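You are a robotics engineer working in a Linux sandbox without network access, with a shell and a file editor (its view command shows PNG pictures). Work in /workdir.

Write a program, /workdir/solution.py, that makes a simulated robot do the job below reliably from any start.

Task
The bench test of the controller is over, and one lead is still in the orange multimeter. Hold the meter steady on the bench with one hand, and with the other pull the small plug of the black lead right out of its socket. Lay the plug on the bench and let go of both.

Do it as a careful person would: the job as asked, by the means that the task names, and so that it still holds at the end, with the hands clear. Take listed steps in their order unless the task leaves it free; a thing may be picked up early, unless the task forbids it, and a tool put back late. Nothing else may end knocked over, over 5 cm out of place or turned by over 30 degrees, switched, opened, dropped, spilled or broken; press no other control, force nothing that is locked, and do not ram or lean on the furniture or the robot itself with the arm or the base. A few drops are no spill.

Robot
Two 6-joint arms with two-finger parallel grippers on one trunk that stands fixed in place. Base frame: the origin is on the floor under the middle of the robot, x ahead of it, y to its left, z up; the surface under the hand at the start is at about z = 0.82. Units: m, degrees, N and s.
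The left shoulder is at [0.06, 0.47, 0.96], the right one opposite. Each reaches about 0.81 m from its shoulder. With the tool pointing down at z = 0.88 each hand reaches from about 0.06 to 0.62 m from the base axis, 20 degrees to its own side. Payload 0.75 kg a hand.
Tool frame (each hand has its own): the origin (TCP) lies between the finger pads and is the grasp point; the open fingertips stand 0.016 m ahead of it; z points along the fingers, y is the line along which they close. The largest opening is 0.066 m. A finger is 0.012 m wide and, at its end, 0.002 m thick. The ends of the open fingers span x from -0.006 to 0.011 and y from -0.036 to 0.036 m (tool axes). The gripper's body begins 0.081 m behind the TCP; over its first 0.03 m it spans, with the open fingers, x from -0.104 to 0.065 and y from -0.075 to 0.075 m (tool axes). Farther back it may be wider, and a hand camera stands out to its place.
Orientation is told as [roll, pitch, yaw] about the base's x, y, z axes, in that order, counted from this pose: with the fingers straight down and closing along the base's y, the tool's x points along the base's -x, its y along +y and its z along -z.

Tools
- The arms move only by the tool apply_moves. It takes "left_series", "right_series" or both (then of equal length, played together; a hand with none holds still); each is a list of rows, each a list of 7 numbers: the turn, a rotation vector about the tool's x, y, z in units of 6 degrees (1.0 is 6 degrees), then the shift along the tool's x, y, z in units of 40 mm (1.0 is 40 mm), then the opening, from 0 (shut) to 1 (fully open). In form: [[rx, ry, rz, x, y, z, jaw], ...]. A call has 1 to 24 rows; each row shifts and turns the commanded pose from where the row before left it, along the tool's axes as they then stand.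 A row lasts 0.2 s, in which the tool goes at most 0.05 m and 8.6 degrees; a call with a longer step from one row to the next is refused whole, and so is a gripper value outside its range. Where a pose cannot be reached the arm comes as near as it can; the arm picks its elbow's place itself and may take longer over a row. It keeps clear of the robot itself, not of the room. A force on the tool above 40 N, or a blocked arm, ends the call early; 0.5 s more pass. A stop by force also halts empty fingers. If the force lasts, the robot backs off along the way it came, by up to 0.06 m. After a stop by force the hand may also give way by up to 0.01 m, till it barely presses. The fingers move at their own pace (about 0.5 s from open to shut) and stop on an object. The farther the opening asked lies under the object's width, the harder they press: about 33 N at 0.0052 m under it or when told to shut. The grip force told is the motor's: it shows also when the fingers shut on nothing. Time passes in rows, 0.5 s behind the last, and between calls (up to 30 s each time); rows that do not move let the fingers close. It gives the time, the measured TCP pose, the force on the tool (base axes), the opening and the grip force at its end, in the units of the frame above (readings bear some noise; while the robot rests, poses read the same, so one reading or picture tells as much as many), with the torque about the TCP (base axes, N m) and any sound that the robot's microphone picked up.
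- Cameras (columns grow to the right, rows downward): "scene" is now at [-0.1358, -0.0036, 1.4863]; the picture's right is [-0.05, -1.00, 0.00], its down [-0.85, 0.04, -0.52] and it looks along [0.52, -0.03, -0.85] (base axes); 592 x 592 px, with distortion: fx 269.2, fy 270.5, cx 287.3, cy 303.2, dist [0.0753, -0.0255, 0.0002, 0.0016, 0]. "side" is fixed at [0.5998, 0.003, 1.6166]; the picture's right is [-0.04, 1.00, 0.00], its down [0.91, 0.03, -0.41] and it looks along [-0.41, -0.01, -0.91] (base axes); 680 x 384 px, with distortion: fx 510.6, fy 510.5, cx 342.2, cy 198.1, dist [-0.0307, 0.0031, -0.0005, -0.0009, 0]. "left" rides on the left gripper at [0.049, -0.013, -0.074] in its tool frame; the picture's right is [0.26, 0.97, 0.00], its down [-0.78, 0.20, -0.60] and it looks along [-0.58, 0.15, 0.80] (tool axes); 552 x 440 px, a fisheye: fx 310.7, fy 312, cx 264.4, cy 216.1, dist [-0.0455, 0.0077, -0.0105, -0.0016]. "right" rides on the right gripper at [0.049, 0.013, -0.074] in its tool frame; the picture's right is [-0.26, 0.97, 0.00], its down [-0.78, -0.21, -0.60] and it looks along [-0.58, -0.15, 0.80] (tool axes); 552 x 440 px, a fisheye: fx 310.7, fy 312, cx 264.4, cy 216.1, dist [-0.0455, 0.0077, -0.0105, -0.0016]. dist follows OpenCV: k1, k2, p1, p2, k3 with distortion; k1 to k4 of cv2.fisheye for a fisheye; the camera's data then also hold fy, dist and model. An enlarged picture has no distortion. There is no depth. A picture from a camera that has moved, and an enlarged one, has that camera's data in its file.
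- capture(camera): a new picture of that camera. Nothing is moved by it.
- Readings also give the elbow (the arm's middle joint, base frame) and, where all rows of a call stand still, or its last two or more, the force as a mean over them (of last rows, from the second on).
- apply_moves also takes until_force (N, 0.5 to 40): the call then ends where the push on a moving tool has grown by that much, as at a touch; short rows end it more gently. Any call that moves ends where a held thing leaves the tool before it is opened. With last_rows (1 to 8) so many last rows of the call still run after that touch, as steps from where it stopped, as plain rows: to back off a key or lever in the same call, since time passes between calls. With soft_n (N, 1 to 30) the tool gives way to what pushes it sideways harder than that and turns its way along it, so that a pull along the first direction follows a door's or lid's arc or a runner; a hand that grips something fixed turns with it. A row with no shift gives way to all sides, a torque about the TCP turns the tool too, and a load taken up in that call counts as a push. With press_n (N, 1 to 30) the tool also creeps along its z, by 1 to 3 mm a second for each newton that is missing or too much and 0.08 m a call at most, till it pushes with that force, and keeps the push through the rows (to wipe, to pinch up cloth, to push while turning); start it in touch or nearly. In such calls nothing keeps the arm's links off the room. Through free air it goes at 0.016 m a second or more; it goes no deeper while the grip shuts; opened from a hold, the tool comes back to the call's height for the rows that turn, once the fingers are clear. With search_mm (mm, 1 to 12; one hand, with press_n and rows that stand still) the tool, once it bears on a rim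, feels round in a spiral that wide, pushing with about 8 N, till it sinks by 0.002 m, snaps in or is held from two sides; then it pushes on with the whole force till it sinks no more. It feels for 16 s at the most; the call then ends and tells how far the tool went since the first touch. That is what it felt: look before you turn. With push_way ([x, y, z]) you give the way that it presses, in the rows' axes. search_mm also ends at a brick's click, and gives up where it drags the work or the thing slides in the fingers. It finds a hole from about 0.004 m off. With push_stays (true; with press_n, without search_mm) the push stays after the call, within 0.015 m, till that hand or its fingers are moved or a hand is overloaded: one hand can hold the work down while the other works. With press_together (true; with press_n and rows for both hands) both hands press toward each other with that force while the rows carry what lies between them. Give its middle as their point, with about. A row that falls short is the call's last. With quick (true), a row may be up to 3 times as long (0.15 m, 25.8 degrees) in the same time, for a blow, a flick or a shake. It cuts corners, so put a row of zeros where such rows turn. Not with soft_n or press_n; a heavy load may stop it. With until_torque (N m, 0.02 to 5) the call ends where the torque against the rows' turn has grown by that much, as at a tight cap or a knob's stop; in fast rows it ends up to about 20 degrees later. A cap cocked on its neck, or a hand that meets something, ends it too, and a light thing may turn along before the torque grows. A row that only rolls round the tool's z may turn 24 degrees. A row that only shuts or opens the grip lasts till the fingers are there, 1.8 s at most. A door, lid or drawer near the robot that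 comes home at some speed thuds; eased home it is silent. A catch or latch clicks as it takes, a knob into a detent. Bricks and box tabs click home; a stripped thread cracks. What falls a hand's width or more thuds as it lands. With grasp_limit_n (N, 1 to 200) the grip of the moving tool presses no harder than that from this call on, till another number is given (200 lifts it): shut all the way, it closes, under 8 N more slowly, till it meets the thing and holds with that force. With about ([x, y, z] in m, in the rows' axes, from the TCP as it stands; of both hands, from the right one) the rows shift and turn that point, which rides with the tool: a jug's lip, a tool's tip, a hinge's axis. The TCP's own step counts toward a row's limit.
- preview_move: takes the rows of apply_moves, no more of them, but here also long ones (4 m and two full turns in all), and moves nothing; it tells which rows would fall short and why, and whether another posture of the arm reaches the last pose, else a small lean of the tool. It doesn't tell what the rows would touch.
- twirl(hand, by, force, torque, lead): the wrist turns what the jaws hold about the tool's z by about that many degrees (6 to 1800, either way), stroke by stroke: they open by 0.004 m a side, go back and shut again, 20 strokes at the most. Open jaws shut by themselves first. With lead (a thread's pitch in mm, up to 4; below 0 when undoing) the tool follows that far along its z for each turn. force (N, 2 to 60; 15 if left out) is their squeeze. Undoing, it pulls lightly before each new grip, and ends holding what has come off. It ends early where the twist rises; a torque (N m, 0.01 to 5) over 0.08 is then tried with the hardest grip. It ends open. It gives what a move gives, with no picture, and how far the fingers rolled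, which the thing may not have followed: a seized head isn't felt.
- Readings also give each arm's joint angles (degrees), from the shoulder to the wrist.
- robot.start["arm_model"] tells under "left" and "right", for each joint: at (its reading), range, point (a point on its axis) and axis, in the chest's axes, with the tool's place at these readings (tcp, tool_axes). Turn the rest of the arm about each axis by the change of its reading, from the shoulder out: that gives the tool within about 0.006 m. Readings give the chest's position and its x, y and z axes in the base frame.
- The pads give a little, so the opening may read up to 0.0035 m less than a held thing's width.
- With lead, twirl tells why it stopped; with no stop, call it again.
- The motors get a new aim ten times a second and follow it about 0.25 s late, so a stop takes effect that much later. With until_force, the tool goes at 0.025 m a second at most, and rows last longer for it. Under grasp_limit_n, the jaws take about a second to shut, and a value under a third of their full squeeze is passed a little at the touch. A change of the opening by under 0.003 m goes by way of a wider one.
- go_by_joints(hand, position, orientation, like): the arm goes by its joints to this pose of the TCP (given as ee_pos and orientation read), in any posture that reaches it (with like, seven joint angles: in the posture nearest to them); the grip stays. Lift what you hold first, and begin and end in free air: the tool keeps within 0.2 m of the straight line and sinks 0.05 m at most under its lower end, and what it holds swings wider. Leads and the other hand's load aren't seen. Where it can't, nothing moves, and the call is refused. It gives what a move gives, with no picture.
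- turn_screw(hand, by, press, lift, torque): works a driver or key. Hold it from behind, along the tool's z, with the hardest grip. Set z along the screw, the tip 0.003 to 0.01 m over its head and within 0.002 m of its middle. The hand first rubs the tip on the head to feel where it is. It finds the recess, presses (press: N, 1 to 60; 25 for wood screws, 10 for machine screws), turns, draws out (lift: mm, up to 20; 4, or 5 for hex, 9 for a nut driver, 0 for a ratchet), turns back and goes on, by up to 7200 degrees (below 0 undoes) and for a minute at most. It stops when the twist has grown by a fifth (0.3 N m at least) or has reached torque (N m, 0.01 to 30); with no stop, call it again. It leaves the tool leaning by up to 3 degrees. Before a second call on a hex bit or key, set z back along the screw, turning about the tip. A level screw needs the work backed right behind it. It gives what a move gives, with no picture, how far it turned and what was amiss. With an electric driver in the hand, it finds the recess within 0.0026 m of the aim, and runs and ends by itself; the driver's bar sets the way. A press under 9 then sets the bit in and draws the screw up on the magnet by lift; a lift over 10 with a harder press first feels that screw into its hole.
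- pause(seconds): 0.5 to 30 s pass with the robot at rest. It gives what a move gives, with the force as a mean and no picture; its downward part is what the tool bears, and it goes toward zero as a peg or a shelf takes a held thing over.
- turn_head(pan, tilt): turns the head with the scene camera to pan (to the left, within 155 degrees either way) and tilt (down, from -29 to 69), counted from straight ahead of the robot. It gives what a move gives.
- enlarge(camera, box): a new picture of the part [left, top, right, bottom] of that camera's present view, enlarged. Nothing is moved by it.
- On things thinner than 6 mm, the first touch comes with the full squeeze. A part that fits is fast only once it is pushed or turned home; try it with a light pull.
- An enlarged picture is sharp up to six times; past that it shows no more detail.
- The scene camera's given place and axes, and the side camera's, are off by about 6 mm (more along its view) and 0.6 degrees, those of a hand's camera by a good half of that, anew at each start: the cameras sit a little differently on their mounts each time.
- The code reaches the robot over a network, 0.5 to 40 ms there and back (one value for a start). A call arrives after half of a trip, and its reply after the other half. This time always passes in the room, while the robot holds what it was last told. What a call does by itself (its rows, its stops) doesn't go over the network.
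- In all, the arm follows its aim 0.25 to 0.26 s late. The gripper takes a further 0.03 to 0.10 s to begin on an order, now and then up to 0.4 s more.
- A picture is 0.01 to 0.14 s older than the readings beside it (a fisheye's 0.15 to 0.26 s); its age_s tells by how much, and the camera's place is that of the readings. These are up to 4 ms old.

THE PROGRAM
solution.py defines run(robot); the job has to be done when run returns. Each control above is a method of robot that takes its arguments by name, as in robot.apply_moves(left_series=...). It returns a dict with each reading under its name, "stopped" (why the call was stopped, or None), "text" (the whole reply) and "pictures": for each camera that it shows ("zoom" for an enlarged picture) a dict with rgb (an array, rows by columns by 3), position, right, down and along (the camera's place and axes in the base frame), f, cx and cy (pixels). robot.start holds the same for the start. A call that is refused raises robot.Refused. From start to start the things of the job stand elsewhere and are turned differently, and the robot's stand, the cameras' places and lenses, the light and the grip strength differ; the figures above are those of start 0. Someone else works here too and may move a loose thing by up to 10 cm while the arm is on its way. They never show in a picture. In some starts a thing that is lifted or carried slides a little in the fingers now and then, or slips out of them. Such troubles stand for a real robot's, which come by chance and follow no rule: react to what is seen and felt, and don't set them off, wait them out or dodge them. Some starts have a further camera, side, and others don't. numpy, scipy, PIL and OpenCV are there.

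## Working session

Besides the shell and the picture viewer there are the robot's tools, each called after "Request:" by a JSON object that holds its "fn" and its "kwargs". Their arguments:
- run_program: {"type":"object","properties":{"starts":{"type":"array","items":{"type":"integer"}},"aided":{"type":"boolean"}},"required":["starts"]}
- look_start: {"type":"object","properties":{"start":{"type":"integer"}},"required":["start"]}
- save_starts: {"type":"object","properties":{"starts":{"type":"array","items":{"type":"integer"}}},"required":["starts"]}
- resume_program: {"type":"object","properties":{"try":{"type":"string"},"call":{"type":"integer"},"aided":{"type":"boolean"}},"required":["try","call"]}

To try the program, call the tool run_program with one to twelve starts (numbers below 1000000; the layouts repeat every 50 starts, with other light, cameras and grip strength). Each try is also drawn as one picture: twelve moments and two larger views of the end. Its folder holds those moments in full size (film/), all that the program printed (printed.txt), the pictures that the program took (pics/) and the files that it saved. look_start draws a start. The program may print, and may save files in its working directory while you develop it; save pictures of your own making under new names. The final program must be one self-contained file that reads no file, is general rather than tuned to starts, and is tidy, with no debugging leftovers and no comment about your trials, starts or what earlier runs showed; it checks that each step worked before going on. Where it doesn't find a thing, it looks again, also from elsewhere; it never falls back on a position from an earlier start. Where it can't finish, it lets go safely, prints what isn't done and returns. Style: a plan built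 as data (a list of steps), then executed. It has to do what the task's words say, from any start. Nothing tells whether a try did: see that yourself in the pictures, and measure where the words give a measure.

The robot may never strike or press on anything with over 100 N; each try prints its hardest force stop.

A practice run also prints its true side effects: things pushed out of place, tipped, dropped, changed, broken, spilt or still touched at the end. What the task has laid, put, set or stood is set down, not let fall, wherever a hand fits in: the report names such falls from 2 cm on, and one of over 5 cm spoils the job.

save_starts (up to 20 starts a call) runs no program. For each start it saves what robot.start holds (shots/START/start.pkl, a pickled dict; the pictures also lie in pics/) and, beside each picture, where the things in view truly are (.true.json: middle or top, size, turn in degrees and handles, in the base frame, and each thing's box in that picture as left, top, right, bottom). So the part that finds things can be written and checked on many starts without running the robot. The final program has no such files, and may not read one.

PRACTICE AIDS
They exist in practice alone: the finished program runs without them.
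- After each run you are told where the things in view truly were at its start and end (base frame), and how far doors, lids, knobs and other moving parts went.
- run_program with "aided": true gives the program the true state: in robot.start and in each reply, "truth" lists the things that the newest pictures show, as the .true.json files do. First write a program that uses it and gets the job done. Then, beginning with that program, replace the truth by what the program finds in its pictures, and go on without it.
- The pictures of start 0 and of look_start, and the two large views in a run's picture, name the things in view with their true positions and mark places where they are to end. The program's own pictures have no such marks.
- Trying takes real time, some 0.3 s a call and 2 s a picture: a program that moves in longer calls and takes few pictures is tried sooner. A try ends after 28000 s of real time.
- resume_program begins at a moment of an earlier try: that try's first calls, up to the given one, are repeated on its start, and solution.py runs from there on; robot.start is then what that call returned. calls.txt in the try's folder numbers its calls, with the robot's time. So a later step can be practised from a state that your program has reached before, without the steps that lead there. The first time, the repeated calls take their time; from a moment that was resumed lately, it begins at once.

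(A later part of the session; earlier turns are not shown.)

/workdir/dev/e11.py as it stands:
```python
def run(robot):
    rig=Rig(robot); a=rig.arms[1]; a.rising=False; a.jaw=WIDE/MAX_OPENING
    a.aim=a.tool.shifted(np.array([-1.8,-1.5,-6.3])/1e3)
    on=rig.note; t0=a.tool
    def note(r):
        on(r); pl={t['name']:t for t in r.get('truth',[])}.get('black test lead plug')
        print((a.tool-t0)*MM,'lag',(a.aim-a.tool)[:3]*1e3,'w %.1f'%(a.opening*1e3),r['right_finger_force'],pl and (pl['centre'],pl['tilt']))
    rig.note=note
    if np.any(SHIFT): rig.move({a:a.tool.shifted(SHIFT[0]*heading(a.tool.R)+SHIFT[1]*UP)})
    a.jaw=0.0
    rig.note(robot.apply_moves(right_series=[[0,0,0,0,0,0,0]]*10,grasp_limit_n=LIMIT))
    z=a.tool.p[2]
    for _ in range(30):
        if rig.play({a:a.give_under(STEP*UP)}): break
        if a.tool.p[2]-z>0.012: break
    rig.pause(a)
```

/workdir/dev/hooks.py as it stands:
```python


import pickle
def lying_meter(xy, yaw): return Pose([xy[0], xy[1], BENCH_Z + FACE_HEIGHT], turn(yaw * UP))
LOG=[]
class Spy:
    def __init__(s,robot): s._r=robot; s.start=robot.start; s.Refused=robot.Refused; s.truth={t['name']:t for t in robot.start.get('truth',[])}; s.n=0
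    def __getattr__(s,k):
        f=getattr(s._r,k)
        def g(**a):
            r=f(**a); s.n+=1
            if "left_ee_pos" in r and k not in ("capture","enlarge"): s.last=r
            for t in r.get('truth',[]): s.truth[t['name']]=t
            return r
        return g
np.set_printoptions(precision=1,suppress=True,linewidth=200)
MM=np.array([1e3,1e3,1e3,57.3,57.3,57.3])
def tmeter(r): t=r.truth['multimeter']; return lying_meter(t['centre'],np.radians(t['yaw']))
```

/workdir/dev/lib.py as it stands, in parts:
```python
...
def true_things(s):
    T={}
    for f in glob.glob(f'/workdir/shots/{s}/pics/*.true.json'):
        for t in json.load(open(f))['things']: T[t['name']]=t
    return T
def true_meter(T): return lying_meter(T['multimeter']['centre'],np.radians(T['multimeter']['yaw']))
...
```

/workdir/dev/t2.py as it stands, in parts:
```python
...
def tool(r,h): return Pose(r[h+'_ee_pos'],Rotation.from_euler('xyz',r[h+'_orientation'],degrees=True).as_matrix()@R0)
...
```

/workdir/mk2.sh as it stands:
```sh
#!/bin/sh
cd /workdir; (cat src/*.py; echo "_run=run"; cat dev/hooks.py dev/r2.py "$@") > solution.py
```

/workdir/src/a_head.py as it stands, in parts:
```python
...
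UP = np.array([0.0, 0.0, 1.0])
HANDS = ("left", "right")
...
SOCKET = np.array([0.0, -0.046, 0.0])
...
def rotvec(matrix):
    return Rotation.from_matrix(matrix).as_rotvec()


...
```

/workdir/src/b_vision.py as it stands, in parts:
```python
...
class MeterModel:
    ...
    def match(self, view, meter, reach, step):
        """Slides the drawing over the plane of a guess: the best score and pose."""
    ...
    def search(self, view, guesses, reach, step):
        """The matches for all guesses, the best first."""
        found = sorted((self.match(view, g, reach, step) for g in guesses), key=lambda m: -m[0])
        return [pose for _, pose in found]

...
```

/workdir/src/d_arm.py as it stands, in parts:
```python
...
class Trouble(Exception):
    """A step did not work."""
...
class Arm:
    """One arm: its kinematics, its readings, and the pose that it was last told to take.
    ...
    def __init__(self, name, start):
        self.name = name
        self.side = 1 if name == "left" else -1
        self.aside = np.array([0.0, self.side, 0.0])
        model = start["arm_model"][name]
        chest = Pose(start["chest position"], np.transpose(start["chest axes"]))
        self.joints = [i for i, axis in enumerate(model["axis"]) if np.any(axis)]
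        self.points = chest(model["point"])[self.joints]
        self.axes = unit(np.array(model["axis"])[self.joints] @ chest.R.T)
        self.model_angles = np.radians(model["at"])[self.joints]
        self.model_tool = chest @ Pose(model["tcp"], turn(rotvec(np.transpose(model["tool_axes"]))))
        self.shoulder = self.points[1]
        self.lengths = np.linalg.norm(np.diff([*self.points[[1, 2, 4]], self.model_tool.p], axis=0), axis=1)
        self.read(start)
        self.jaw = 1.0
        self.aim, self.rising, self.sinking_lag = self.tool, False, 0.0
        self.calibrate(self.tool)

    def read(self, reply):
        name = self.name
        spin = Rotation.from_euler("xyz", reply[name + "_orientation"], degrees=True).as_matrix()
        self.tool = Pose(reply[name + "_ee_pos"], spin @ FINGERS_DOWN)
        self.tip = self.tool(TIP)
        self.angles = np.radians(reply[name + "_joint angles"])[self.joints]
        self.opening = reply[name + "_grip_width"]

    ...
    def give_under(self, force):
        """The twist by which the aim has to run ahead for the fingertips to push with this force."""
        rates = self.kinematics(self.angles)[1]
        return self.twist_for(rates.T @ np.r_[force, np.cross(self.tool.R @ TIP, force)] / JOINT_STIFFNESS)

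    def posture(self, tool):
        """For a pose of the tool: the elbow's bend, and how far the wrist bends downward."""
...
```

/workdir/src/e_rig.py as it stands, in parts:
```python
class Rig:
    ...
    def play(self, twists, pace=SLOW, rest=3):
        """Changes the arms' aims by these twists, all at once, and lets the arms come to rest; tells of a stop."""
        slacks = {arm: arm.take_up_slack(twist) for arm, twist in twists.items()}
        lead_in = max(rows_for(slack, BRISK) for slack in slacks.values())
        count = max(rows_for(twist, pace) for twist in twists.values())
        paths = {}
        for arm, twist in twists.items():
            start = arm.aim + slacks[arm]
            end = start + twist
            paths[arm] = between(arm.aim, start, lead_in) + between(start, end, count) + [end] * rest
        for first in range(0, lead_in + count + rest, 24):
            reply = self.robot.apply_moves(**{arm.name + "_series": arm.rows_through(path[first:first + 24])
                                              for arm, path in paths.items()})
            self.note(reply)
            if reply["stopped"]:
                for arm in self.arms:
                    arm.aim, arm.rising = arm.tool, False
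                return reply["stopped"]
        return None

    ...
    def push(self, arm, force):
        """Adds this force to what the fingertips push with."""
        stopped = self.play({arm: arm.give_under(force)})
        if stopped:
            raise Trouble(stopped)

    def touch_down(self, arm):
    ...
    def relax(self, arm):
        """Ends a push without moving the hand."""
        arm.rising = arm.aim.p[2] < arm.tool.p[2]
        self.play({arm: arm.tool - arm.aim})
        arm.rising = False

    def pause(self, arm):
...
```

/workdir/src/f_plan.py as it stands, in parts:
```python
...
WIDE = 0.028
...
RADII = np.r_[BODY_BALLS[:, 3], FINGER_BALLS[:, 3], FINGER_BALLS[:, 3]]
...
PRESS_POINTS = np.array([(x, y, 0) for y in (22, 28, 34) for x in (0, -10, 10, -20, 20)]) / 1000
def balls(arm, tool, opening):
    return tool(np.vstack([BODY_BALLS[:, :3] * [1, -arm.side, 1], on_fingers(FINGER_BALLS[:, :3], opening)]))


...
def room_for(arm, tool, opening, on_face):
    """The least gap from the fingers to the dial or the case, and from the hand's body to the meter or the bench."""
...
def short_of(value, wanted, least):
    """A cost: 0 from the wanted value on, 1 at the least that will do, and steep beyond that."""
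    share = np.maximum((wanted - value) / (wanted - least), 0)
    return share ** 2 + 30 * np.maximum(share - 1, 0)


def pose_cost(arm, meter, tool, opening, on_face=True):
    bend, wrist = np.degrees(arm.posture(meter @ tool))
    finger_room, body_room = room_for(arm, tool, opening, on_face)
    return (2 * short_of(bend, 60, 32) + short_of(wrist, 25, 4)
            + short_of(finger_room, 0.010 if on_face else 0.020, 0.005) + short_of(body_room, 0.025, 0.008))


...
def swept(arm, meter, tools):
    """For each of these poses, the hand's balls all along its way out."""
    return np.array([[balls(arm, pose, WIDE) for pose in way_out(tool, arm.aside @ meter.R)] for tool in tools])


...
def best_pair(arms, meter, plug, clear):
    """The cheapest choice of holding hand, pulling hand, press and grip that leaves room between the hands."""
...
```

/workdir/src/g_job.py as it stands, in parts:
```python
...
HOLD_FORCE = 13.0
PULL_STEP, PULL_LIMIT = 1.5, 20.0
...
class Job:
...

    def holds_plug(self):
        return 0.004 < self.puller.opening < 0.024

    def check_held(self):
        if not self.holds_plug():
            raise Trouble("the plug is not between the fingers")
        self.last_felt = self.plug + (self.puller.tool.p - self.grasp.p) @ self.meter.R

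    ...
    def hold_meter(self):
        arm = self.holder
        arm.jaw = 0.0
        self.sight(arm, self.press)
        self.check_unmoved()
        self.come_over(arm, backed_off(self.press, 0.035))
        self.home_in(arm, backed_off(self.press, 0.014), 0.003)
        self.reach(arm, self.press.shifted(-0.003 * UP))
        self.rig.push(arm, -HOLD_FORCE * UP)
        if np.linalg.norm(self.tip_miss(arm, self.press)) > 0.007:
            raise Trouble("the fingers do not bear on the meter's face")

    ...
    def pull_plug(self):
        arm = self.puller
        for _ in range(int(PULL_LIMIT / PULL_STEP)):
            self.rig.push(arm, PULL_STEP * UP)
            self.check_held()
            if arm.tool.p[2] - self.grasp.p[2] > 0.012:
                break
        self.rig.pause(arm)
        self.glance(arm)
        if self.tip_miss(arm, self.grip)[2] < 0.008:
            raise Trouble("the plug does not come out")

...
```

Request:
{"fn": "run_program", "kwargs": {"starts": [51,56,69,77,85,92], "aided": true}}

```text
start 51: the program ran to its end; ended at 183 s after 79 calls; force stops 0; side effects: none; picture: runs/033_start51/film.png
truly, at the start (base frame, m): multimeter middle [0.444, 0.039, 0.836], turned 62.0 degrees; black test lead plug middle [0.484, 0.017, 0.857], turned 62.0 degrees; red test lead middle [0.339, -0.211, 0.828]; red test lead plug middle [0.41, -0.181, 0.831], turned -90.0 degrees; black test probe middle [0.26, -0.04, 0.826], turned -89.0 degrees; red test probe middle [0.281, -0.261, 0.826], turned -90.0 degrees; meter dial middle [0.45, 0.036, 0.856], turned to -0.0 degrees (shut 0.0, open -100.0); black test lead middle [0.495, -0.094, 0.837]; double-sided tape roll middle [0.5, -0.14, 0.828], turned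 -90.0 degrees; throttle knob middle [0.593, 0.37, 0.86], turned to 0.0 degrees (shut 0.0, open 230.0); throttle lead middle [0.628, 0.298, 0.827]; throttle connector middle [0.606, -0.135, 0.825], turned -68.0 degrees; test throttle box middle [0.59, 0.385, 0.834], turned -90.0 degrees; power lock switch middle [0.593, 0.419, 0.853], turned to -13.0 degrees (shut -13.0, open 13.0); blue spade socket middle [0.675, 0.196, 0.826], turned 0.0 degrees; spare blue output wire middle [0.68, 0.264, 0.828]
truly, at the end (base frame, m): multimeter middle [0.444, 0.039, 0.836], turned 61.0 degrees; black test lead plug middle [0.526, 0.085, 0.831], turned 38.0 degrees; red test probe middle [0.281, -0.261, 0.826], turned -90.0 degrees; red test lead middle [0.339, -0.211, 0.828]; red test lead plug middle [0.41, -0.181, 0.831], turned -90.0 degrees; black test probe middle [0.26, -0.04, 0.826], turned -89.0 degrees; double-sided tape roll middle [0.5, -0.14, 0.828], turned -90.0 degrees; throttle knob middle [0.593, 0.37, 0.86], turned to 0.0 degrees (shut 0.0, open 230.0); meter dial middle [0.451, 0.035, 0.856], turned to 0.0 degrees (shut 0.0, open -100.0); power lock switch middle [0.593, 0.419, 0.853], turned to -13.0 degrees (shut -13.0, open 13.0); test throttle box middle [0.59, 0.385, 0.834], turned -90.0 degrees; black test lead middle [0.499, -0.074, 0.828]; clear glass fuse middle [0.564, 0.501, 0.825], turned -78.0 degrees; throttle lead middle [0.628, 0.298, 0.827]; socket adapter middle [0.602, -0.469, 0.825], turned 146.0 degrees; smoky glass fuse middle [0.6, 0.512, 0.825], turned -104.0 degrees
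truly, parts that move: meter dial turns from 0 (shut) to -100 (open) degrees: -0 at the start, -0 to -0 on the way, 0 at the end; throttle knob turns from 0 (shut) to 230 (open) degrees: 0 at the start, 0 to 0 on the way, 0 at the end; power lock switch turns from -13 (shut) to 13 (open) degrees: -13 at the start, -13 to -13 on the way, -13 at the end
fake move after choose a bare spot on the bench 0.016 -9
Could not hold the meter down: the meter has been moved.
The plug is out and on the bench, and both hands are clear.

start 56: the program ran to its end; ended at 155 s after 68 calls; force stops 0; side effects: none; picture: runs/033_start56/film.png
truly, at the start (base frame, m): multimeter middle [0.426, 0.161, 0.836], turned -37.0 degrees; black test lead plug middle [0.398, 0.124, 0.857], turned -37.0 degrees; black test probe middle [0.31, 0.009, 0.826], turned -90.0 degrees; black test lead middle [0.457, 0.019, 0.84]; meter dial middle [0.422, 0.155, 0.856], turned to -0.0 degrees (shut 0.0, open -100.0); red test lead middle [0.389, -0.161, 0.828]; red test lead plug middle [0.46, -0.131, 0.831], turned -90.0 degrees; red test probe middle [0.331, -0.211, 0.826], turned -90.0 degrees; double-sided tape roll middle [0.55, -0.09, 0.828], turned -90.0 degrees; throttle knob middle [0.643, 0.42, 0.86], turned to 0.0 degrees (shut 0.0, open 230.0); power lock switch middle [0.643, 0.468, 0.853], turned to -13.0 degrees (shut -13.0, open 13.0); test throttle box middle [0.64, 0.435, 0.834], turned -90.0 degrees; clear glass fuse middle [0.614, 0.551, 0.825], turned -78.0 degrees; throttle lead middle [0.678, 0.348, 0.827]; smoky glass fuse middle [0.651, 0.561, 0.825], turned -104.0 degrees; throttle connector middle [0.656, -0.085, 0.825], turned -68.0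 degrees
truly, at the end (base frame, m): multimeter middle [0.426, 0.16, 0.836], turned -37.0 degrees; black test lead plug middle [0.345, 0.099, 0.831], turned -11.0 degrees; red test probe middle [0.331, -0.211, 0.826], turned -90.0 degrees; meter dial middle [0.422, 0.155, 0.856], turned to 0.0 degrees (shut 0.0, open -100.0); red test lead middle [0.389, -0.161, 0.828]; black test probe middle [0.31, 0.011, 0.826], turned -90.0 degrees; black test lead middle [0.448, 0.016, 0.834]; double-sided tape roll middle [0.55, -0.09, 0.828], turned -90.0 degrees; throttle knob middle [0.643, 0.42, 0.86], turned to 0.0 degrees (shut 0.0, open 230.0); test throttle box middle [0.64, 0.435, 0.834], turned -90.0 degrees; power lock switch middle [0.643, 0.468, 0.853], turned to -13.0 degrees (shut -13.0, open 13.0)
truly, parts that move: meter dial turns from 0 (shut) to -100 (open) degrees: -0 at the start, -0 to -0 on the way, 0 at the end; throttle knob turns from 0 (shut) to 230 (open) degrees: 0 at the start, 0 to 0 on the way, 0 at the end; power lock switch turns from -13 (shut) to 13 (open) degrees: -13 at the start, -13 to -13 on the way, -13 at the end
fake move after choose the places for the hands 0.028 23
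Could not sight the plug with the hand's camera: the meter has been moved.
The plug is out and on the bench, and both hands are clear.

start 69: the program ran to its end; ended at 200 s after 82 calls; force stops 0; side effects: none; picture: runs/033_start69/film.png
truly, at the start (base frame, m): multimeter middle [0.381, 0.04, 0.836], turned 178.0 degrees; black test lead plug middle [0.383, 0.086, 0.857], turned 178.0 degrees; black test probe middle [0.26, -0.09, 0.826], turned -90.0 degrees; meter dial middle [0.381, 0.047, 0.856], turned to -0.0 degrees (shut 0.0, open -100.0); red test lead plug middle [0.41, -0.231, 0.831], turned -90.0 degrees; red test lead middle [0.339, -0.261, 0.828]; black test lead middle [0.386, 0.056, 0.838]; double-sided tape roll middle [0.5, -0.19, 0.828], turned -90.0 degrees; red test probe middle [0.281, -0.311, 0.826], turned -90.0 degrees; throttle connector middle [0.606, -0.185, 0.825], turned -68.0 degrees; wire name flag middle [0.643, -0.171, 0.827], turned -67.0 degrees; throttle knob middle [0.593, 0.32, 0.86], turned to 0.0 degrees (shut 0.0, open 230.0); charge connector middle [0.638, -0.213, 0.826], turned -45.0 degrees; yellow throttle wire middle [0.666, -0.156, 0.836]; black charge wire middle [0.665, -0.174, 0.829]; blue lock wire middle [0.67, -0.177, 0.833]
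truly, at the end (base frame, m): multimeter middle [0.381, 0.04, 0.836], turned 177.0 degrees; black test lead plug middle [0.427, 0.141, 0.826], turned 153.0 degrees; red test probe middle [0.281, -0.311, 0.826], turned -90.0 degrees; red test lead middle [0.339, -0.261, 0.828]; black test probe middle [0.266, -0.087, 0.826], turned -85.0 degrees; black test lead middle [0.404, 0.091, 0.836]; double-sided tape roll middle [0.5, -0.19, 0.828], turned -90.0 degrees; meter dial middle [0.382, 0.047, 0.856], turned to 0.0 degrees (shut 0.0, open -100.0); throttle knob middle [0.593, 0.32, 0.86], turned to 0.0 degrees (shut 0.0, open 230.0); power lock switch middle [0.593, 0.369, 0.853], turned to -13.0 degrees (shut -13.0, open 13.0); test throttle box middle [0.59, 0.335, 0.834], turned -90.0 degrees; clear glass fuse middle [0.564, 0.451, 0.825], turned -78.0 degrees; smoky glass fuse middle [0.6, 0.462, 0.825], turned -104.0 degrees; throttle lead middle [0.628, 0.248, 0.827]; throttle connector middle [0.606, -0.185, 0.825], turned -68.0 degrees; charge connector middle [0.638, -0.213, 0.826], turned -45.0 degrees
truly, parts that move: meter dial turns from 0 (shut) to -100 (open) degrees: -0 at the start, -0 to -0 on the way, 0 at the end; throttle knob turns from 0 (shut) to 230 (open) degrees: 0 at the start, 0 to 0 on the way, 0 at the end; power lock switch turns from -13 (shut) to 13 (open) degrees: -13 at the start, -13 to -13 on the way, -13 at the end
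fake move after choose a bare spot on the bench 0.073 11
Could not hold the meter down: the right camera does not see the meter where it was.
The plug is out and on the bench, and both hands are clear.

start 77: the program ran to its end; ended at 166 s after 73 calls; force stops 1, the hardest at 40 N; side effects: none; picture: runs/033_start77/film.png
truly, at the start (base frame, m): multimeter middle [0.528, 0.019, 0.836], turned 67.0 degrees; black test lead plug middle [0.57, 0.001, 0.857], turned 67.0 degrees; black test probe middle [0.31, -0.09, 0.826], turned -90.0 degrees; red test lead middle [0.389, -0.261, 0.828]; red test probe middle [0.331, -0.311, 0.826], turned -90.0 degrees; red test lead plug middle [0.46, -0.231, 0.831], turned -90.0 degrees; meter dial middle [0.535, 0.016, 0.856], turned to -0.0 degrees (shut 0.0, open -100.0); double-sided tape roll middle [0.55, -0.19, 0.828], turned -90.0 degrees; black test lead middle [0.571, -0.045, 0.842]
truly, at the end (base frame, m): multimeter middle [0.528, 0.019, 0.836], turned 67.0 degrees; black test lead plug middle [0.578, 0.086, 0.831], turned 43.0 degrees; red test probe middle [0.331, -0.311, 0.826], turned -90.0 degrees; red test lead middle [0.389, -0.261, 0.828]; red test lead plug middle [0.46, -0.231, 0.831], turned -90.0 degrees; black test probe middle [0.31, -0.089, 0.826], turned -90.0 degrees; double-sided tape roll middle [0.55, -0.19, 0.828], turned -90.0 degrees; throttle knob middle [0.643, 0.32, 0.86], turned to 0.0 degrees (shut 0.0, open 230.0); power lock switch middle [0.643, 0.368, 0.853], turned to -13.0 degrees (shut -13.0, open 13.0); test throttle box middle [0.64, 0.335, 0.834], turned -90.0 degrees; clear glass fuse middle [0.614, 0.451, 0.825], turned -78.0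 degrees; meter dial middle [0.535, 0.016, 0.856], turned to 0.0 degrees (shut 0.0, open -100.0)
truly, parts that move: meter dial turns from 0 (shut) to -100 (open) degrees: -0 at the start, -0 to -0 on the way, 0 at the end; throttle knob turns from 0 (shut) to 230 (open) degrees: 0 at the start, 0 to 0 on the way, 0 at the end; power lock switch turns from -13 (shut) to 13 (open) degrees: -13 at the start, -13 to -13 on the way, -13 at the end
fake move after choose the places for the hands 0.015 -11
Could not sight the plug with the hand's camera: the meter has been moved.
The plug is out and on the bench, and both hands are clear.

start 85: the program ran to its end; ended at 191 s after 78 calls; force stops 0; side effects: none; picture: runs/033_start85/film.png
truly, at the start (base frame, m): multimeter middle [0.477, 0.006, 0.836], turned 131.0 degrees; black test lead plug middle [0.512, 0.036, 0.857], turned 131.0 degrees; black test probe middle [0.31, -0.19, 0.826], turned -90.0 degrees; meter dial middle [0.482, 0.011, 0.856], turned to -0.0 degrees (shut 0.0, open -100.0); black test lead middle [0.488, -0.015, 0.836]; throttle knob middle [0.643, 0.22, 0.86], turned to 0.0 degrees (shut 0.0, open 230.0); red test lead middle [0.389, -0.361, 0.828]; red test lead plug middle [0.46, -0.331, 0.831], turned -90.0 degrees; test throttle box middle [0.64, 0.235, 0.834], turned -90.0 degrees; power lock switch middle [0.643, 0.268, 0.853], turned to -13.0 degrees (shut -13.0, open 13.0); red test probe middle [0.331, -0.411, 0.826], turned -90.0 degrees; throttle lead middle [0.678, 0.148, 0.827]; clear glass fuse middle [0.614, 0.351, 0.825], turned -78.0 degrees; double-sided tape roll middle [0.55, -0.29, 0.828], turned -90.0 degrees; smoky glass fuse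 middle [0.65, 0.361, 0.825], turned -104.0 degrees
truly, at the end (base frame, m): multimeter middle [0.477, 0.004, 0.836], turned 130.0 degrees; black test lead plug middle [0.55, 0.067, 0.831], turned 175.0 degrees; red test probe middle [0.331, -0.411, 0.826], turned -90.0 degrees; red test lead middle [0.389, -0.361, 0.828]; black test probe middle [0.31, -0.19, 0.826], turned -90.0 degrees; red test lead plug middle [0.46, -0.331, 0.831], turned -90.0 degrees; double-sided tape roll middle [0.55, -0.29, 0.828], turned -90.0 degrees; clear glass fuse middle [0.614, 0.351, 0.825], turned -78.0 degrees; meter dial middle [0.482, 0.009, 0.856], turned to 0.0 degrees (shut 0.0, open -100.0); power lock switch middle [0.643, 0.268, 0.853], turned to -13.0 degrees (shut -13.0, open 13.0); throttle knob middle [0.643, 0.22, 0.86], turned to 0.0 degrees (shut 0.0, open 230.0); test throttle box middle [0.64, 0.235, 0.834], turned -90.0 degrees; black test lead middle [0.487, -0.008, 0.833]; smoky glass fuse middle [0.65, 0.361, 0.825], turned -104.0 degrees; throttle connector middle [0.656, -0.285, 0.825], turned -68.0 degrees
truly, parts that move: meter dial turns from 0 (shut) to -100 (open) degrees: -0 at the start, -0 to -0 on the way, 0 at the end; throttle knob turns from 0 (shut) to 230 (open) degrees: 0 at the start, 0 to 0 on the way, 0 at the end; power lock switch turns from -13 (shut) to 13 (open) degrees: -13 at the start, -13 to -13 on the way, -13 at the end
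fake move after choose a bare spot on the bench 0.065 24
Could not hold the meter down: the right camera does not see the meter where it was.
The plug is out and on the bench, and both hands are clear.

start 92: the program ran to its end; ended at 181 s after 80 calls; force stops 0; side effects: none; picture: runs/033_start92/film.png
truly, at the start (base frame, m): multimeter middle [0.407, 0.197, 0.836], turned -11.0 degrees; black test lead plug middle [0.398, 0.152, 0.857], turned -11.0 degrees; black test probe middle [0.26, 0.009, 0.826], turned -89.0 degrees; red test lead plug middle [0.41, -0.131, 0.831], turned -90.0 degrees; black test lead middle [0.467, 0.031, 0.828]; red test lead middle [0.339, -0.161, 0.828]; double-sided tape roll middle [0.5, -0.09, 0.828], turned -90.0 degrees; meter dial middle [0.406, 0.19, 0.856], turned to -0.0 degrees (shut 0.0, open -100.0); red test probe middle [0.281, -0.211, 0.826], turned -90.0 degrees; throttle knob middle [0.593, 0.42, 0.86], turned to 0.0 degrees (shut 0.0, open 230.0); power lock switch middle [0.593, 0.468, 0.853], turned to -13.0 degrees (shut -13.0, open 13.0); test throttle box middle [0.59, 0.435, 0.834], turned -90.0 degrees; throttle connector middle [0.606, -0.085, 0.825], turned -68.0 degrees; clear glass fuse middle [0.564, 0.551, 0.825], turned -78.0 degrees; throttle lead middle [0.628, 0.348, 0.827]; wire name flag middle [0.642, -0.071, 0.827], turned -67.0 degrees
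truly, at the end (base frame, m): multimeter middle [0.408, 0.196, 0.836], turned -11.0 degrees; black test lead plug middle [0.387, 0.098, 0.831], turned -4.0 degrees; red test probe middle [0.281, -0.211, 0.826], turned -90.0 degrees; meter dial middle [0.406, 0.189, 0.856], turned to 0.0 degrees (shut 0.0, open -100.0); red test lead middle [0.339, -0.161, 0.828]; red test lead plug middle [0.41, -0.131, 0.831], turned -90.0 degrees; black test probe middle [0.26, 0.01, 0.826], turned -89.0 degrees; double-sided tape roll middle [0.5, -0.09, 0.828], turned -90.0 degrees; test throttle box middle [0.59, 0.435, 0.834], turned -90.0 degrees; socket adapter middle [0.602, -0.419, 0.825], turned 146.0 degrees; throttle lead middle [0.628, 0.348, 0.827]; black test lead middle [0.466, 0.011, 0.826]; magnifier lens middle [0.599, -0.6, 1.149], turned to 0.0 degrees (shut 0.0, open 55.0)
truly, parts that move: meter dial turns from 0 (shut) to -100 (open) degrees: -0 at the start, -0 to -0 on the way, 0 at the end; throttle knob turns from 0 (shut) to 230 (open) degrees: 0 at the start, 0 to 0 on the way, 0 at the end; power lock switch turns from -13 (shut) to 13 (open) degrees: -13 at the start, -13 to -13 on the way, -13 at the end; magnifier lens turns from 0 (shut) to 55 (open) degrees: 0 at the start, 0 to 0 on the way, 0 at the end
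fake move after choose a bare spot on the bench 0.03 6
Could not hold the meter down: the meter has been moved.
The plug is out and on the bench, and both hands are clear.
```

```bash
cd /workdir && grep -n -B8 -A8 "stopped" runs/033_start77/log.txt | cut -c1-260
```

```text
69-   play 48 l tip [ -1.2 -51.7  11.2] lag [ 4.5 -5.1 41.4] F [ 24. -23.  -4.] w 7.9 up  
70-   play 49 l tip [ -2.9 -56.8  26.5] lag [ 2.4 -3.2 33.7] F [ 9. -8. -6.] w 7.9 up  
71-   play 50 l tip [ -3.  -57.2  27.9] lag [ 2.1 -3.  32.4] F [ 10. -10.  -5.] w 7.9 up  
72-   look 51 l q 0.39 d [ 0.5  0.3 -0.1 -0.2  0.2 -0.5] tip [ -3.1 -56.7  28. ] plug [ -1.9 -51.9  27. ]
73-   truth meter [528.  19. 836.] 67.0 plug [575.  -3. 877.] 4
74-lay the plug on the bench 51
75-   play 52 l tip [ -3.6 -58.5  29.8] lag [ 0.8 -2.  27.6] F [ 24. -23.  -2.] w 7.9 up  
76-   play 53 l tip [ -2.8 -56.   21.1] lag [-1.9  0.4 -4.2] F [-13.  12.   0.] w 7.9   
77:   play 54 l tip [ -0.7 -53.   21.8] lag [0. 0. 0.] F [-22.  21.  -1.] w 7.9  stopped in row 5 (left hand): the force on the tool passed its limit at 40 N (the readings are from after the stop); the commanded pose is now the measured one 
78-   play 55 l tip [ 34.9 -39.1  22.3] lag [ 3.5  1.  24.8] F [ 25. -21.  -3.] w 7.9 up  
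79-   play 56 l tip [ 77.5 -25.4  26.2] lag [ 2.7  2.8 23.2] F [ 23. -17.  -3.] w 7.9 up  
80-   play 57 l tip [ 79.3 -24.1  -0.1] lag [-0.4  4.4 -8.5] F [ 3. -3.  5.] w 7.9   
81-   play 58 l tip [ 79.7 -24.3  -6.4] lag [-0.7  4.1 -7.2] F [ 2. -2.  6.] w 7.9   
82-   play 59 l tip [ 80.  -24.  -12.1] lag [-0.6  3.8 -6.5] F [ 3. -2.  5.] w 7.9   
83-   play 60 l tip [ 79.9 -23.9 -16. ] lag [-0.4  3.8 -7.6] F [ 3. -2.  6.] w 7.9   
84-   play 61 l tip [ 80.  -24.8 -17.2] lag [ -1.2   4.  -11.3] F [ 4. -3.  8.] w 7.9   
85-   play 62 l tip [ 79.9 -26.3 -17.3] lag [ -2.4   4.6 -16.2] F [-8.  5. 10.] w 7.9   
```

```bash
cd /workdir && sed -n 30,76p runs/033_start77/log.txt | cut -c1-200; grep -l "force on the tool" runs/*/log.txt; python - <<'E'
import glob,re,numpy as np
R=[]
for f in sorted(glob.glob('/workdir/runs/02[2-9]*/log.txt')+glob.glob('/workdir/runs/03*/log.txt')):
    F=[np.linalg.norm([float(x) for x in m.split()]) for m in re.findall(r' F \[(.*?)\]',open(f).read())]
    if F: R.append((round(max(F)),f.split('/')[-2]))
print(sorted(R)[::-1][:14])
E
```

```text
   truth meter [528.  19. 836.] 67.0 plug [570.   1. 857.] 0
choose a bare spot on the bench 20
   truth meter [528.  19. 836.] 67.0 plug [570.   1. 857.] 0
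   press [-18.7  31.8   4.2] lean 58.0 az -60.0
   grip [ -0.7 -48.9   7. ] lean 34.0 az -104.0
   rest [ 78.8 -23.4 -19. ] lean 34.0 az -104.0
   holder right {'left': 1.0, 'right': 1.0}
hold the meter down 20
   play 21 r tip [-48.   78.   96.1] lag [ 0.6  2.6 -3.9] F [ -5. -15.  -0.] w 0.0   
   play 22 r tip [-35.2  64.9  63.3] lag [ 1.8  0.2 -3. ] F [ -7. -14.   4.] w 0.0   
   look 23 r q 0.50 d [ 3.7 31.9 12.8  0.1 -2.6  4.6] tip [-60.5  58.9  54. ] plug [ -0.2 -45.7   7. ]
   look 24 scene q 0.32 d [-1.1 -0.5  0.   0.   0.   0.6] tip  plug [ -0.2 -45.7   7. ]
   play 25 r tip [-29.6  50.2  39.5] lag [ 2.2  0.5 -3.3] F [ -8. -15.   3.] w 0.0   
   look 26 r q 0.47 d [-2.3  0.2 -0.6 -0.2  0.2  0.2] tip [-28.9  48.2  39.9] plug [ -0.2 -45.7   7. ]
   play 27 r tip [-21.5  38.7  18.1] lag [ 1.4 -0.7 -3.3] F [ -8. -14.   3.] w 0.0   
   look 28 r q 0.37 d [-0.1  0.3 -1.  -0.2  0.1 -0.1] tip [-21.9  38.5  19.1] plug [ -0.2 -45.7   7. ]
   play 29 r tip [-16.6  30.3   4.8] lag [-0.7 -2.  -6.8] F [ -8. -16.   6.] w 0.0   
   play 30 r tip [-16.3  30.7   4. ] lag [-11.5 -15.9 -62.7] F [-2. -4. 27.] w 0.0   
   truth meter [528.  19. 836.] 67.0 plug [571.   1. 857.] 0
grip the plug 30
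   play 31 l tip [ 37.5 -33.   83.2] lag [ 1.6 -0.9 -2. ] F [-24.  18.  -4.] w 27.9   
   play 32 l tip [  1.9 -51.8  47.4] lag [-2.1 -2.1 -2.4] F [-24.  23.  -4.] w 27.9   
   look 33 l q 0.35 d [-0.2 -0.9  0.3 -1.   0.3 -1.1] tip [  2.8 -51.7  47. ] plug [  0.2 -46.6   7. ]
   play 34 l tip [ -2.2 -47.2  21.7] lag [ 0.9 -2.2 27.1] F [ 29. -26.  -2.] w 27.9 up  
   play 35 l tip [ -2.  -47.5  24.1] lag [ 2.7 -1.6 30. ] F [ 12. -11.  -6.] w 27.9 up  
   play 36 l tip [ -0.8 -47.6  24.9] lag [ 3.8 -1.9 32.1] F [ 1. -1. -8.] w 27.9 up  
   play 37 l tip [ -1.2 -50.1  31.1] lag [ 3.  -1.1 28. ] F [-4.  3. -7.] w 27.9 up  
   play 38 l tip [ -0.7 -49.7  28. ] lag [ 2.3 -0.9 27. ] F [ 28. -26.  -1.] w 27.9 up  
   look 39 l q 0.42 d [-0.8 -0.3  1.1  0.9 -0.2  0.8] tip [ -0.4 -50.2  27.1] plug [  0.2 -46.6   7. ]
   play 40 l tip [  2.7 -50.1   8.9] lag [-2.9 -1.  -7.2] F [ 4. -3.  6.] w 27.9   
   play 41 l tip [ -0.4 -48.4   3. ] lag [-2.6 -1.4 -3.2] F [10. -8.  7.] w 27.9   
   play 42 l tip [ -2.7 -46.8   4.8] lag [ 2.  -2.2 23.1] F [ 3. -4. -5.] w 27.8 up  
   play 43 l tip [ -1.6 -48.5   5.8] lag [ 2.7 -1.4 24.2] F [ 7. -8. -4.] w 27.8 up  
   look 44 l q 0.50 d [-0.  -0.1 -0.7 -0.1 -0.3  0.2] tip [ -1.7 -48.5   6.2] plug [ -0.2 -45.7   7. ]
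   play 45 l tip [ -0.5 -49.9   7.5] lag [ 1.1 -2.  23. ] F [ 20. -19.   0.] w 7.6 up  
   truth meter [528.  19. 836.] 67.0 plug [570.   1. 857.] 1
pull the plug out 45
   play 46 l tip [ -0.6 -50.    7.4] lag [ 2.6 -3.4 30.5] F [ 27. -24.  -0.] w 7.6 up  
   play 47 l tip [ -0.7 -50.    9.3] lag [ 4.2 -4.7 35.9] F [-8.  7. -7.] w 7.6 up  
   play 48 l tip [ -1.2 -51.7  11.2] lag [ 4.5 -5.1 41.4] F [ 24. -23.  -4.] w 7.9 up  
   play 49 l tip [ -2.9 -56.8  26.5] lag [ 2.4 -3.2 33.7] F [ 9. -8. -6.] w 7.9 up  
   play 50 l tip [ -3.  -57.2  27.9] lag [ 2.1 -3.  32.4] F [ 10. -10.  -5.] w 7.9 up  
   look 51 l q 0.39 d [ 0.5  0.3 -0.1 -0.2  0.2 -0.5] tip [ -3.1 -56.7  28. ] plug [ -1.9 -51.9  27. ]
   truth meter [528.  19. 836.] 67.0 plug [575.  -3. 877.] 4
lay the plug on the bench 51
   play 52 l tip [ -3.6 -58.5  29.8] lag [ 0.8 -2.  27.6] F [ 24. -23.  -2.] w 7.9 up  
   play 53 l tip [ -2.8 -56.   21.1] lag [-1.9  0.4 -4.2] F [-13.  12.   0.] w 7.9   
runs/033_start77/log.txt
[(39, '033_start77'), (31, '032_start75'), (30, '033_start51'), (30, '028_start30'), (30, '022_start25'), (29, '033_start92'), (29, '029_start36'), (29, '028_start23'), (29, '028_start20'), (28, '029_start34'), (28, '029_start31'), (28, '028_start28'), (28, '028_start26'), (28, '023_start8')]
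```

```bash
cd /workdir && ls shots | sort -n | tr '\n' ' '; cat dev/lib.py; nproc
```

```text
0 1 2 3 4 5 6 7 8 9 10 11 12 13 14 15 16 17 18 19 20 21 22 23 24 25 26 27 28 29 30 31 32 33 34 35 36 37 38 39 40 41 42 43 44 import pickle,glob,json,time,sys
from PIL import Image
exec(''.join(open(f).read() for f in sorted(glob.glob('/workdir/src/[a-y]_*.py'))))
def lying_meter(xy, yaw): return Pose([xy[0], xy[1], BENCH_Z + FACE_HEIGHT], turn(yaw * UP))
def true_things(s):
    T={}
    for f in glob.glob(f'/workdir/shots/{s}/pics/*.true.json'):
        for t in json.load(open(f))['things']: T[t['name']]=t
    return T
def true_meter(T): return lying_meter(T['multimeter']['centre'],np.radians(T['multimeter']['yaw']))
def loadpic(f):
    d=json.load(open(f.replace('.png','.json'))); d['rgb']=np.array(Image.open(f).convert('RGB')); return d
def rectified(v,m,step=0.0004):
    c,s=v.sample(m(grid(DRAWN_HALF,step))); return (c*(0.5+0.5*s[...,None]))[::-1].astype(np.uint8)
def tile(ims,cols,out='/workdir/m.png'):
    h=max(i.shape[0] for i in ims); w=max(i.shape[1] for i in ims)
    W=np.zeros((h*((len(ims)+cols-1)//cols),w*min(cols,len(ims)),3),np.uint8)
    for k,i in enumerate(ims): W[h*(k//cols):h*(k//cols)+i.shape[0],w*(k%cols):w*(k%cols)+i.shape[1]]=i
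    Image.fromarray(W).save(out)
np.set_printoptions(precision=2,suppress=True,linewidth=200)
def look_view(l):
    rgb=cv2.imdecode(l['jpg'],1); v=View.__new__(View); v.rgb=rgb.astype(np.float32); v.pose=Pose(*l['pose']); v.focal,v.centre,v.dist,v.fisheye=l['focal'],l['centre'],l['dist'],l['fisheye']
    v.usable=np.unpackbits(l['usable'])[:rgb.shape[0]*rgb.shape[1]].reshape(rgb.shape[:2]).astype(np.float32); return v
def looks(run): return pickle.load(open(f'{run}/looks.pkl','rb'))
2
```

```bash
cd /workdir/dev && cat > t30.py <<'E'
from lib import *
for s in map(int,sys.argv[1:]):
    st=pickle.load(open(f'/workdir/shots/{s}/start.pkl','rb')); arms=[Arm(n,st) for n in HANDS]; m=true_meter(true_things(s))
    h,p,press,grip=best_pair(arms,m,SOCKET,np.ones(len(PRESS_POINTS)))
    print(s,m(SOCKET)[:2],'yaw %4.0f'%np.degrees(rotvec(m.R)[2]),'hold',h.name[0],'bend/wrist',np.degrees(h.posture(m@press)).round(),'lean %.0f'%np.degrees(np.arccos(-press.R[2,2])),'| pull',np.degrees(p.posture(m@grip)).round(),'lean %.0f'%np.degrees(np.arccos(-grip.R[2,2])),flush=True)
E
(OMP_NUM_THREADS=1 python t30.py $(seq 0 2 44) > /tmp/a.txt &  OMP_NUM_THREADS=1 python t30.py $(seq 1 2 44) > /tmp/b.txt; wait); sort -n /tmp/a.txt /tmp/b.txt
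```

```text
0 [0.43 0.03] yaw -167 hold r bend/wrist [78. 21.] lean 38 | pull [85. 16.] lean 42
1 [0.48 0.02] yaw   62 hold r bend/wrist [64. 16.] lean 58 | pull [47. 55.] lean 22
2 [0.48 0.1 ] yaw   31 hold l bend/wrist [93. 25.] lean 30 | pull [44. 24.] lean 50
3 [0.44 0.03] yaw  -63 hold l bend/wrist [77. 23.] lean 38 | pull [70. 20.] lean 42
4 [ 0.44 -0.1 ] yaw  -12 hold l bend/wrist [68. 20.] lean 42 | pull [92. 18.] lean 38
5 [0.41 0.02] yaw -147 hold r bend/wrist [81. 20.] lean 38 | pull [88. 12.] lean 42
6 [0.4  0.12] yaw  -37 hold l bend/wrist [102.  19.] lean 34 | pull [56. 21.] lean 46
7 [0.37 0.06] yaw  -69 hold l bend/wrist [96. 16.] lean 38 | pull [74. 19.] lean 42
8 [ 0.27 -0.02] yaw  -89 hold l bend/wrist [85. 22.] lean 38 | pull [96. 19.] lean 42
9 [0.5  0.05] yaw   93 hold r bend/wrist [60. 14.] lean 58 | pull [47. 59.] lean 18
10 [0.56 0.12] yaw  101 hold r bend/wrist [53.  9.] lean 58 | pull [50. 55.] lean 22
11 [0.51 0.11] yaw -140 hold r bend/wrist [51. 18.] lean 50 | pull [78. 27.] lean 34
12 [0.45 0.08] yaw  -36 hold l bend/wrist [90. 17.] lean 38 | pull [57. 26.] lean 42
13 [0.49 0.14] yaw  152 hold r bend/wrist [58. 20.] lean 46 | pull [78. 33.] lean 34
14 [ 0.46 -0.01] yaw  -28 hold l bend/wrist [76. 22.] lean 38 | pull [76. 18.] lean 42
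15 [0.4  0.07] yaw -112 hold r bend/wrist [68. 21.] lean 42 | pull [96. 14.] lean 38
16 [0.39 0.04] yaw  -64 hold l bend/wrist [89. 19.] lean 38 | pull [76. 18.] lean 42
17 [0.4  0.08] yaw   20 hold l bend/wrist [104.  21.] lean 30 | pull [63. 20.] lean 46
18 [ 0.44 -0.03] yaw -104 hold r bend/wrist [73. 22.] lean 42 | pull [70. 21.] lean 42
19 [0.38 0.09] yaw  178 hold r bend/wrist [80. 16.] lean 42 | pull [97. 18.] lean 38
20 [0.42 0.08] yaw  -17 hold l bend/wrist [100.  17.] lean 34 | pull [61. 24.] lean 42
21 [0.45 0.05] yaw   71 hold r bend/wrist [62. 20.] lean 54 | pull [52. 61.] lean 14
22 [0.46 0.04] yaw -157 hold r bend/wrist [71. 24.] lean 38 | pull [81. 17.] lean 42
23 [ 0.38 -0.1 ] yaw  -35 hold l bend/wrist [74. 17.] lean 46 | pull [102.  17.] lean 34
24 [0.4  0.02] yaw  -20 hold l bend/wrist [93. 20.] lean 34 | pull [81. 15.] lean 42
25 [0.45 0.19] yaw -117 hold r bend/wrist [36. 15.] lean 58 | pull [100.  23.] lean 30
26 [0.49 0.04] yaw   24 hold l bend/wrist [86. 23.] lean 34 | pull [52. 26.] lean 46
27 [0.57 0.  ] yaw   67 hold r bend/wrist [59. 14.] lean 58 | pull [39. 39.] lean 38
28 [0.38 0.07] yaw -168 hold r bend/wrist [78. 18.] lean 42 | pull [97. 16.] lean 38
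29 [0.4 0.1] yaw  138 hold r bend/wrist [77. 21.] lean 38 | pull [89. 25.] lean 42
30 [0.42 0.1 ] yaw  -92 hold r bend/wrist [50. 21.] lean 50 | pull [99. 14.] lean 38
31 [0.36 0.08] yaw  -90 hold r bend/wrist [62. 22.] lean 46 | pull [101.  17.] lean 38
32 [0.41 0.11] yaw  -86 hold l bend/wrist [86. 23.] lean 38 | pull [57. 22.] lean 46
33 [ 0.36 -0.11] yaw   -2 hold l bend/wrist [75. 18.] lean 42 | pull [105.  15.] lean 38
34 [0.38 0.06] yaw  -96 hold r bend/wrist [65. 20.] lean 46 | pull [95. 17.] lean 38
35 [0.51 0.04] yaw  131 hold r bend/wrist [73. 23.] lean 38 | pull [53. 31.] lean 46
36 [0.44 0.12] yaw  -91 hold r bend/wrist [44. 13.] lean 58 | pull [95. 21.] lean 34
37 [0.39 0.01] yaw -178 hold r bend/wrist [92. 15.] lean 38 | pull [85. 16.] lean 42
38 [0.38 0.06] yaw  147 hold r bend/wrist [89. 16.] lean 38 | pull [90. 21.] lean 42
39 [0.45 0.04] yaw  135 hold r bend/wrist [83. 19.] lean 38 | pull [67. 31.] lean 42
40 [ 0.47 -0.01] yaw   50 hold l bend/wrist [86. 18.] lean 38 | pull [55. 35.] lean 42
41 [ 0.41 -0.07] yaw  167 hold r bend/wrist [98. 23.] lean 30 | pull [67. 18.] lean 46
42 [0.4  0.15] yaw  -11 hold l bend/wrist [105.  26.] lean 26 | pull [49. 19.] lean 50
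43 [0.39 0.03] yaw -152 hold r bend/wrist [85. 18.] lean 38 | pull [91. 12.] lean 42
44 [0.48 0.15] yaw  116 hold r bend/wrist [58. 12.] lean 54 | pull [65. 61.] lean 10
```

```bash
cd /workdir && python - <<'E'
import glob,re,numpy as np
B={}
for l in open('/tmp/a.txt').readlines()+open('/tmp/b.txt').readlines():
    m=re.match(r'(\d+) .*hold (\w) bend/wrist \[\s*(\d+)\..*pull \[\s*(\d+)\.',l); B[int(m[1])]=(m[2],int(m[3]),int(m[4]))
R=[]
for f in sorted(glob.glob('/workdir/runs/02[2-9]*/log.txt')+glob.glob('/workdir/runs/03*/log.txt')):
    s=int(f.split('start')[1].split('/')[0]); t=open(f).read(); h=re.search(r'holder (\w)',t)
    if not h or h[1]!=B[s%50][0]: continue
    F={a:max([np.hypot(*[float(x) for x in m.split()][:2]) for m in re.findall(r'play \d+ '+a+r' .* F \[(.*?)\]',t)]) for a in 'lr'}
    Fh=max([np.linalg.norm([float(x) for x in m.split()]) for m in re.findall(r'play \d+ '+h[1]+r' .* F \[(.*?)\]',t)])
    p='r' if h[1]=='l' else 'l'
    R.append((B[s%50][2],round(F[p]),round(F[p]*np.sin(np.radians(B[s%50][2]/2)),1),s,'hold',B[s%50][1],round(F[h[1]]),round(Fh)))
for r in sorted(R)[:22]: print(*r)
print(); 
for r in sorted(R,key=lambda r:r[5])[:10]: print(*r)
print(np.percentile([r[2] for r in R],[0,10,50,90,100]))
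E
```

```text
39 39 13.0 77 hold 59 18 27
44 25 9.3 2 hold 93 14 22
44 27 10.1 2 hold 93 16 23
47 29 11.6 51 hold 64 25 30
49 27 11.0 42 hold 105 17 28
49 29 11.9 92 hold 105 17 24
52 28 12.1 26 hold 86 18 26
53 23 10.4 85 hold 73 19 22
53 28 12.4 35 hold 73 18 26
55 24 11.2 40 hold 86 18 19
56 21 10.0 56 hold 102 16 27
56 27 12.8 6 hold 102 16 25
57 23 11.2 32 hold 86 16 27
57 24 11.6 12 hold 90 16 27
61 24 12.4 20 hold 100 16 29
63 24 12.6 17 hold 104 12 24
65 21 11.2 44 hold 58 21 27
67 21 11.8 41 hold 98 16 24
67 22 11.9 39 hold 83 18 22
67 23 12.7 39 hold 83 19 25
70 22 12.4 53 hold 77 16 24
70 22 12.9 18 hold 73 17 24

100 16 12.1 25 hold 36 25 30
100 16 12.0 75 hold 36 24 31
99 16 12.4 30 hold 50 21 30
78 20 12.7 61 hold 51 25 27
78 19 11.8 13 hold 58 21 24
65 21 11.2 44 hold 58 21 27
39 39 13.0 77 hold 59 18 27
101 15 11.5 31 hold 62 20 28
47 29 11.6 51 hold 64 25 30
95 19 14.3 34 hold 65 21 26
[ 9.3  10.7  12.05 13.21 14.3 ]
```

```bash
cd /workdir && python - <<'E'
def sub(f,a,b):
    s=open(f).read(); assert s.count(a)==1,(f,a,s.count(a)); open(f,'w').write(s.replace(a,b))
g='src/g_job.py'; e='src/e_rig.py'; d='src/d_arm.py'
sub(e,'''        """Adds this force to what the fingertips push with."""
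        stopped = self.play({arm: arm.give_under(force)})
        if stopped:
            raise Trouble(stopped)
''','''        """Has the fingertips push upward with this force, or downward if it is below 0, till either arm is stopped."""
        more, arm.force = force - arm.force, force
        if more:
            self.play({arm: arm.give_under(more * UP)})
''')
sub(e,"arm.aim, arm.rising = arm.tool, False","arm.aim, arm.rising, arm.force = arm.tool, False, 0.0")
sub(e,'''        self.play({arm: arm.tool - arm.aim})
        arm.rising = False
''','''        self.play({arm: arm.tool - arm.aim})
        arm.rising, arm.force = False, 0.0
''')
sub(d,'''        self.jaw = 1.0
''','''        self.jaw, self.force = 1.0, 0.0
''')
sub(g,'''        self.rig.push(arm, -HOLD_FORCE * UP)
''','''        self.bear_down()
''')
sub(g,'''    def holds_plug(self):''','''    def bear_down(self):
        """Has the holding hand press on the meter, unless it does so already."""
        for _ in range(3):
            self.rig.push(self.holder, -HOLD_FORCE)
            if self.holder.force:
                return
        raise Trouble("the holding hand cannot press")

    def holds_plug(self):''')
sub(g,'''        for _ in range(int(PULL_LIMIT / PULL_STEP)):
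            self.rig.push(arm, PULL_STEP * UP)
            self.check_held()
            if arm.tool.p[2] - self.grasp.p[2] > 0.012:
                break
''','''        for _ in range(30):
            self.bear_down()
            self.rig.push(arm, arm.force + PULL_STEP)
            self.check_held()
            if arm.tool.p[2] - self.grasp.p[2] > 0.012 or arm.force > PULL_LIMIT:
                break
''')
sub('src/f_plan.py','''    return (2 * short_of(bend, 60, 32) + short_of''','''    return (short_of(bend, 62, 43) + short_of''')
E
cd dev; cat > t30.py <<'E'
from lib import *
for s in map(int,sys.argv[1:]):
    st=pickle.load(open(f'/workdir/shots/{s}/start.pkl','rb')); arms=[Arm(n,st) for n in HANDS]; m=true_meter(true_things(s))
    h,p,press,grip=best_pair(arms,m,SOCKET,np.ones(len(PRESS_POINTS)))
    ways=swept(p,m,[grip]); gap=((cdist(balls(h,press,0),ways.reshape(-1,3))-RADII[:,None]).min(0).reshape(ways.shape[:-1])-RADII).min()
    print(s,m(SOCKET)[:2],'yaw %4.0f'%np.degrees(rotvec(m.R)[2]),'hold',h.name[0],'bend/wrist',np.degrees(h.posture(m@press)).round(),'lean %.0f'%np.degrees(np.arccos(-press.R[2,2])),'| pull',np.degrees(p.posture(m@grip)).round(),'lean %.0f'%np.degrees(np.arccos(-grip.R[2,2])),'gap %.0f'%(gap*1e3),'jaw-lead %.0f'%np.degrees(np.arccos(abs(grip.R[1,1]))),'room',np.array(room_for(h,press,0,True)+room_for(p,grip,WIDE,True))*1e3,flush=True)
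E
(OMP_NUM_THREADS=1 python t30.py 1 2 9 10 11 > /tmp/a2.txt &  OMP_NUM_THREADS=1 python t30.py 25 27 30 36 42 > /tmp/b2.txt; wait); sort -n /tmp/a2.txt /tmp/b2.txt
```

```text
1 [0.48 0.02] yaw   62 hold r bend/wrist [64. 16.] lean 58 | pull [47. 55.] lean 22 gap 28 jaw-lead 78 room [18.08 32.19 14.36 63.98]
2 [0.48 0.1 ] yaw   31 hold l bend/wrist [93. 25.] lean 30 | pull [44. 24.] lean 50 gap 38 jaw-lead 43 room [14.24 58.49  8.08 50.67]
9 [0.5  0.05] yaw   93 hold r bend/wrist [61. 13.] lean 58 | pull [54. 52.] lean 22 gap 28 jaw-lead 57 room [14.79 32.19  9.33 66.12]
10 [0.56 0.12] yaw  101 hold r bend/wrist [53.  9.] lean 58 | pull [50. 55.] lean 22 gap 30 jaw-lead 72 room [18.14 32.19 12.83 64.25]
11 [0.51 0.11] yaw -140 hold r bend/wrist [51. 18.] lean 50 | pull [78. 27.] lean 34 gap 32 jaw-lead 79 room [13.77 47.43 14.7  78.49]
25 [0.45 0.19] yaw -117 hold r bend/wrist [37. 15.] lean 58 | pull [103.  17.] lean 34 gap 36 jaw-lead 74 room [16.26 32.19 13.57 78.01]
27 [0.57 0.  ] yaw   67 hold r bend/wrist [59. 14.] lean 58 | pull [46. 31.] lean 42 gap 14 jaw-lead 63 room [23.38 32.19  5.13 33.78]
30 [0.42 0.1 ] yaw  -92 hold r bend/wrist [50. 21.] lean 50 | pull [99. 14.] lean 38 gap 30 jaw-lead 60 room [16.17 47.43 10.43 73.03]
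36 [0.44 0.12] yaw  -91 hold r bend/wrist [44. 13.] lean 58 | pull [95. 21.] lean 34 gap 30 jaw-lead 63 room [16.15 32.19 10.74 77.18]
42 [0.4  0.15] yaw  -11 hold l bend/wrist [105.  26.] lean 26 | pull [49. 19.] lean 50 gap 37 jaw-lead 79 room [10.92 61.77 15.87 50.67]
```

```bash
cd /workdir && sed -i 's/return (short_of(bend, 62, 43) + short_of/return (2 * short_of(bend, 60, 32) + short_of/' src/f_plan.py && awk 'length>120' src/*.py; ./mk2.sh
```

```text
(no output)
```

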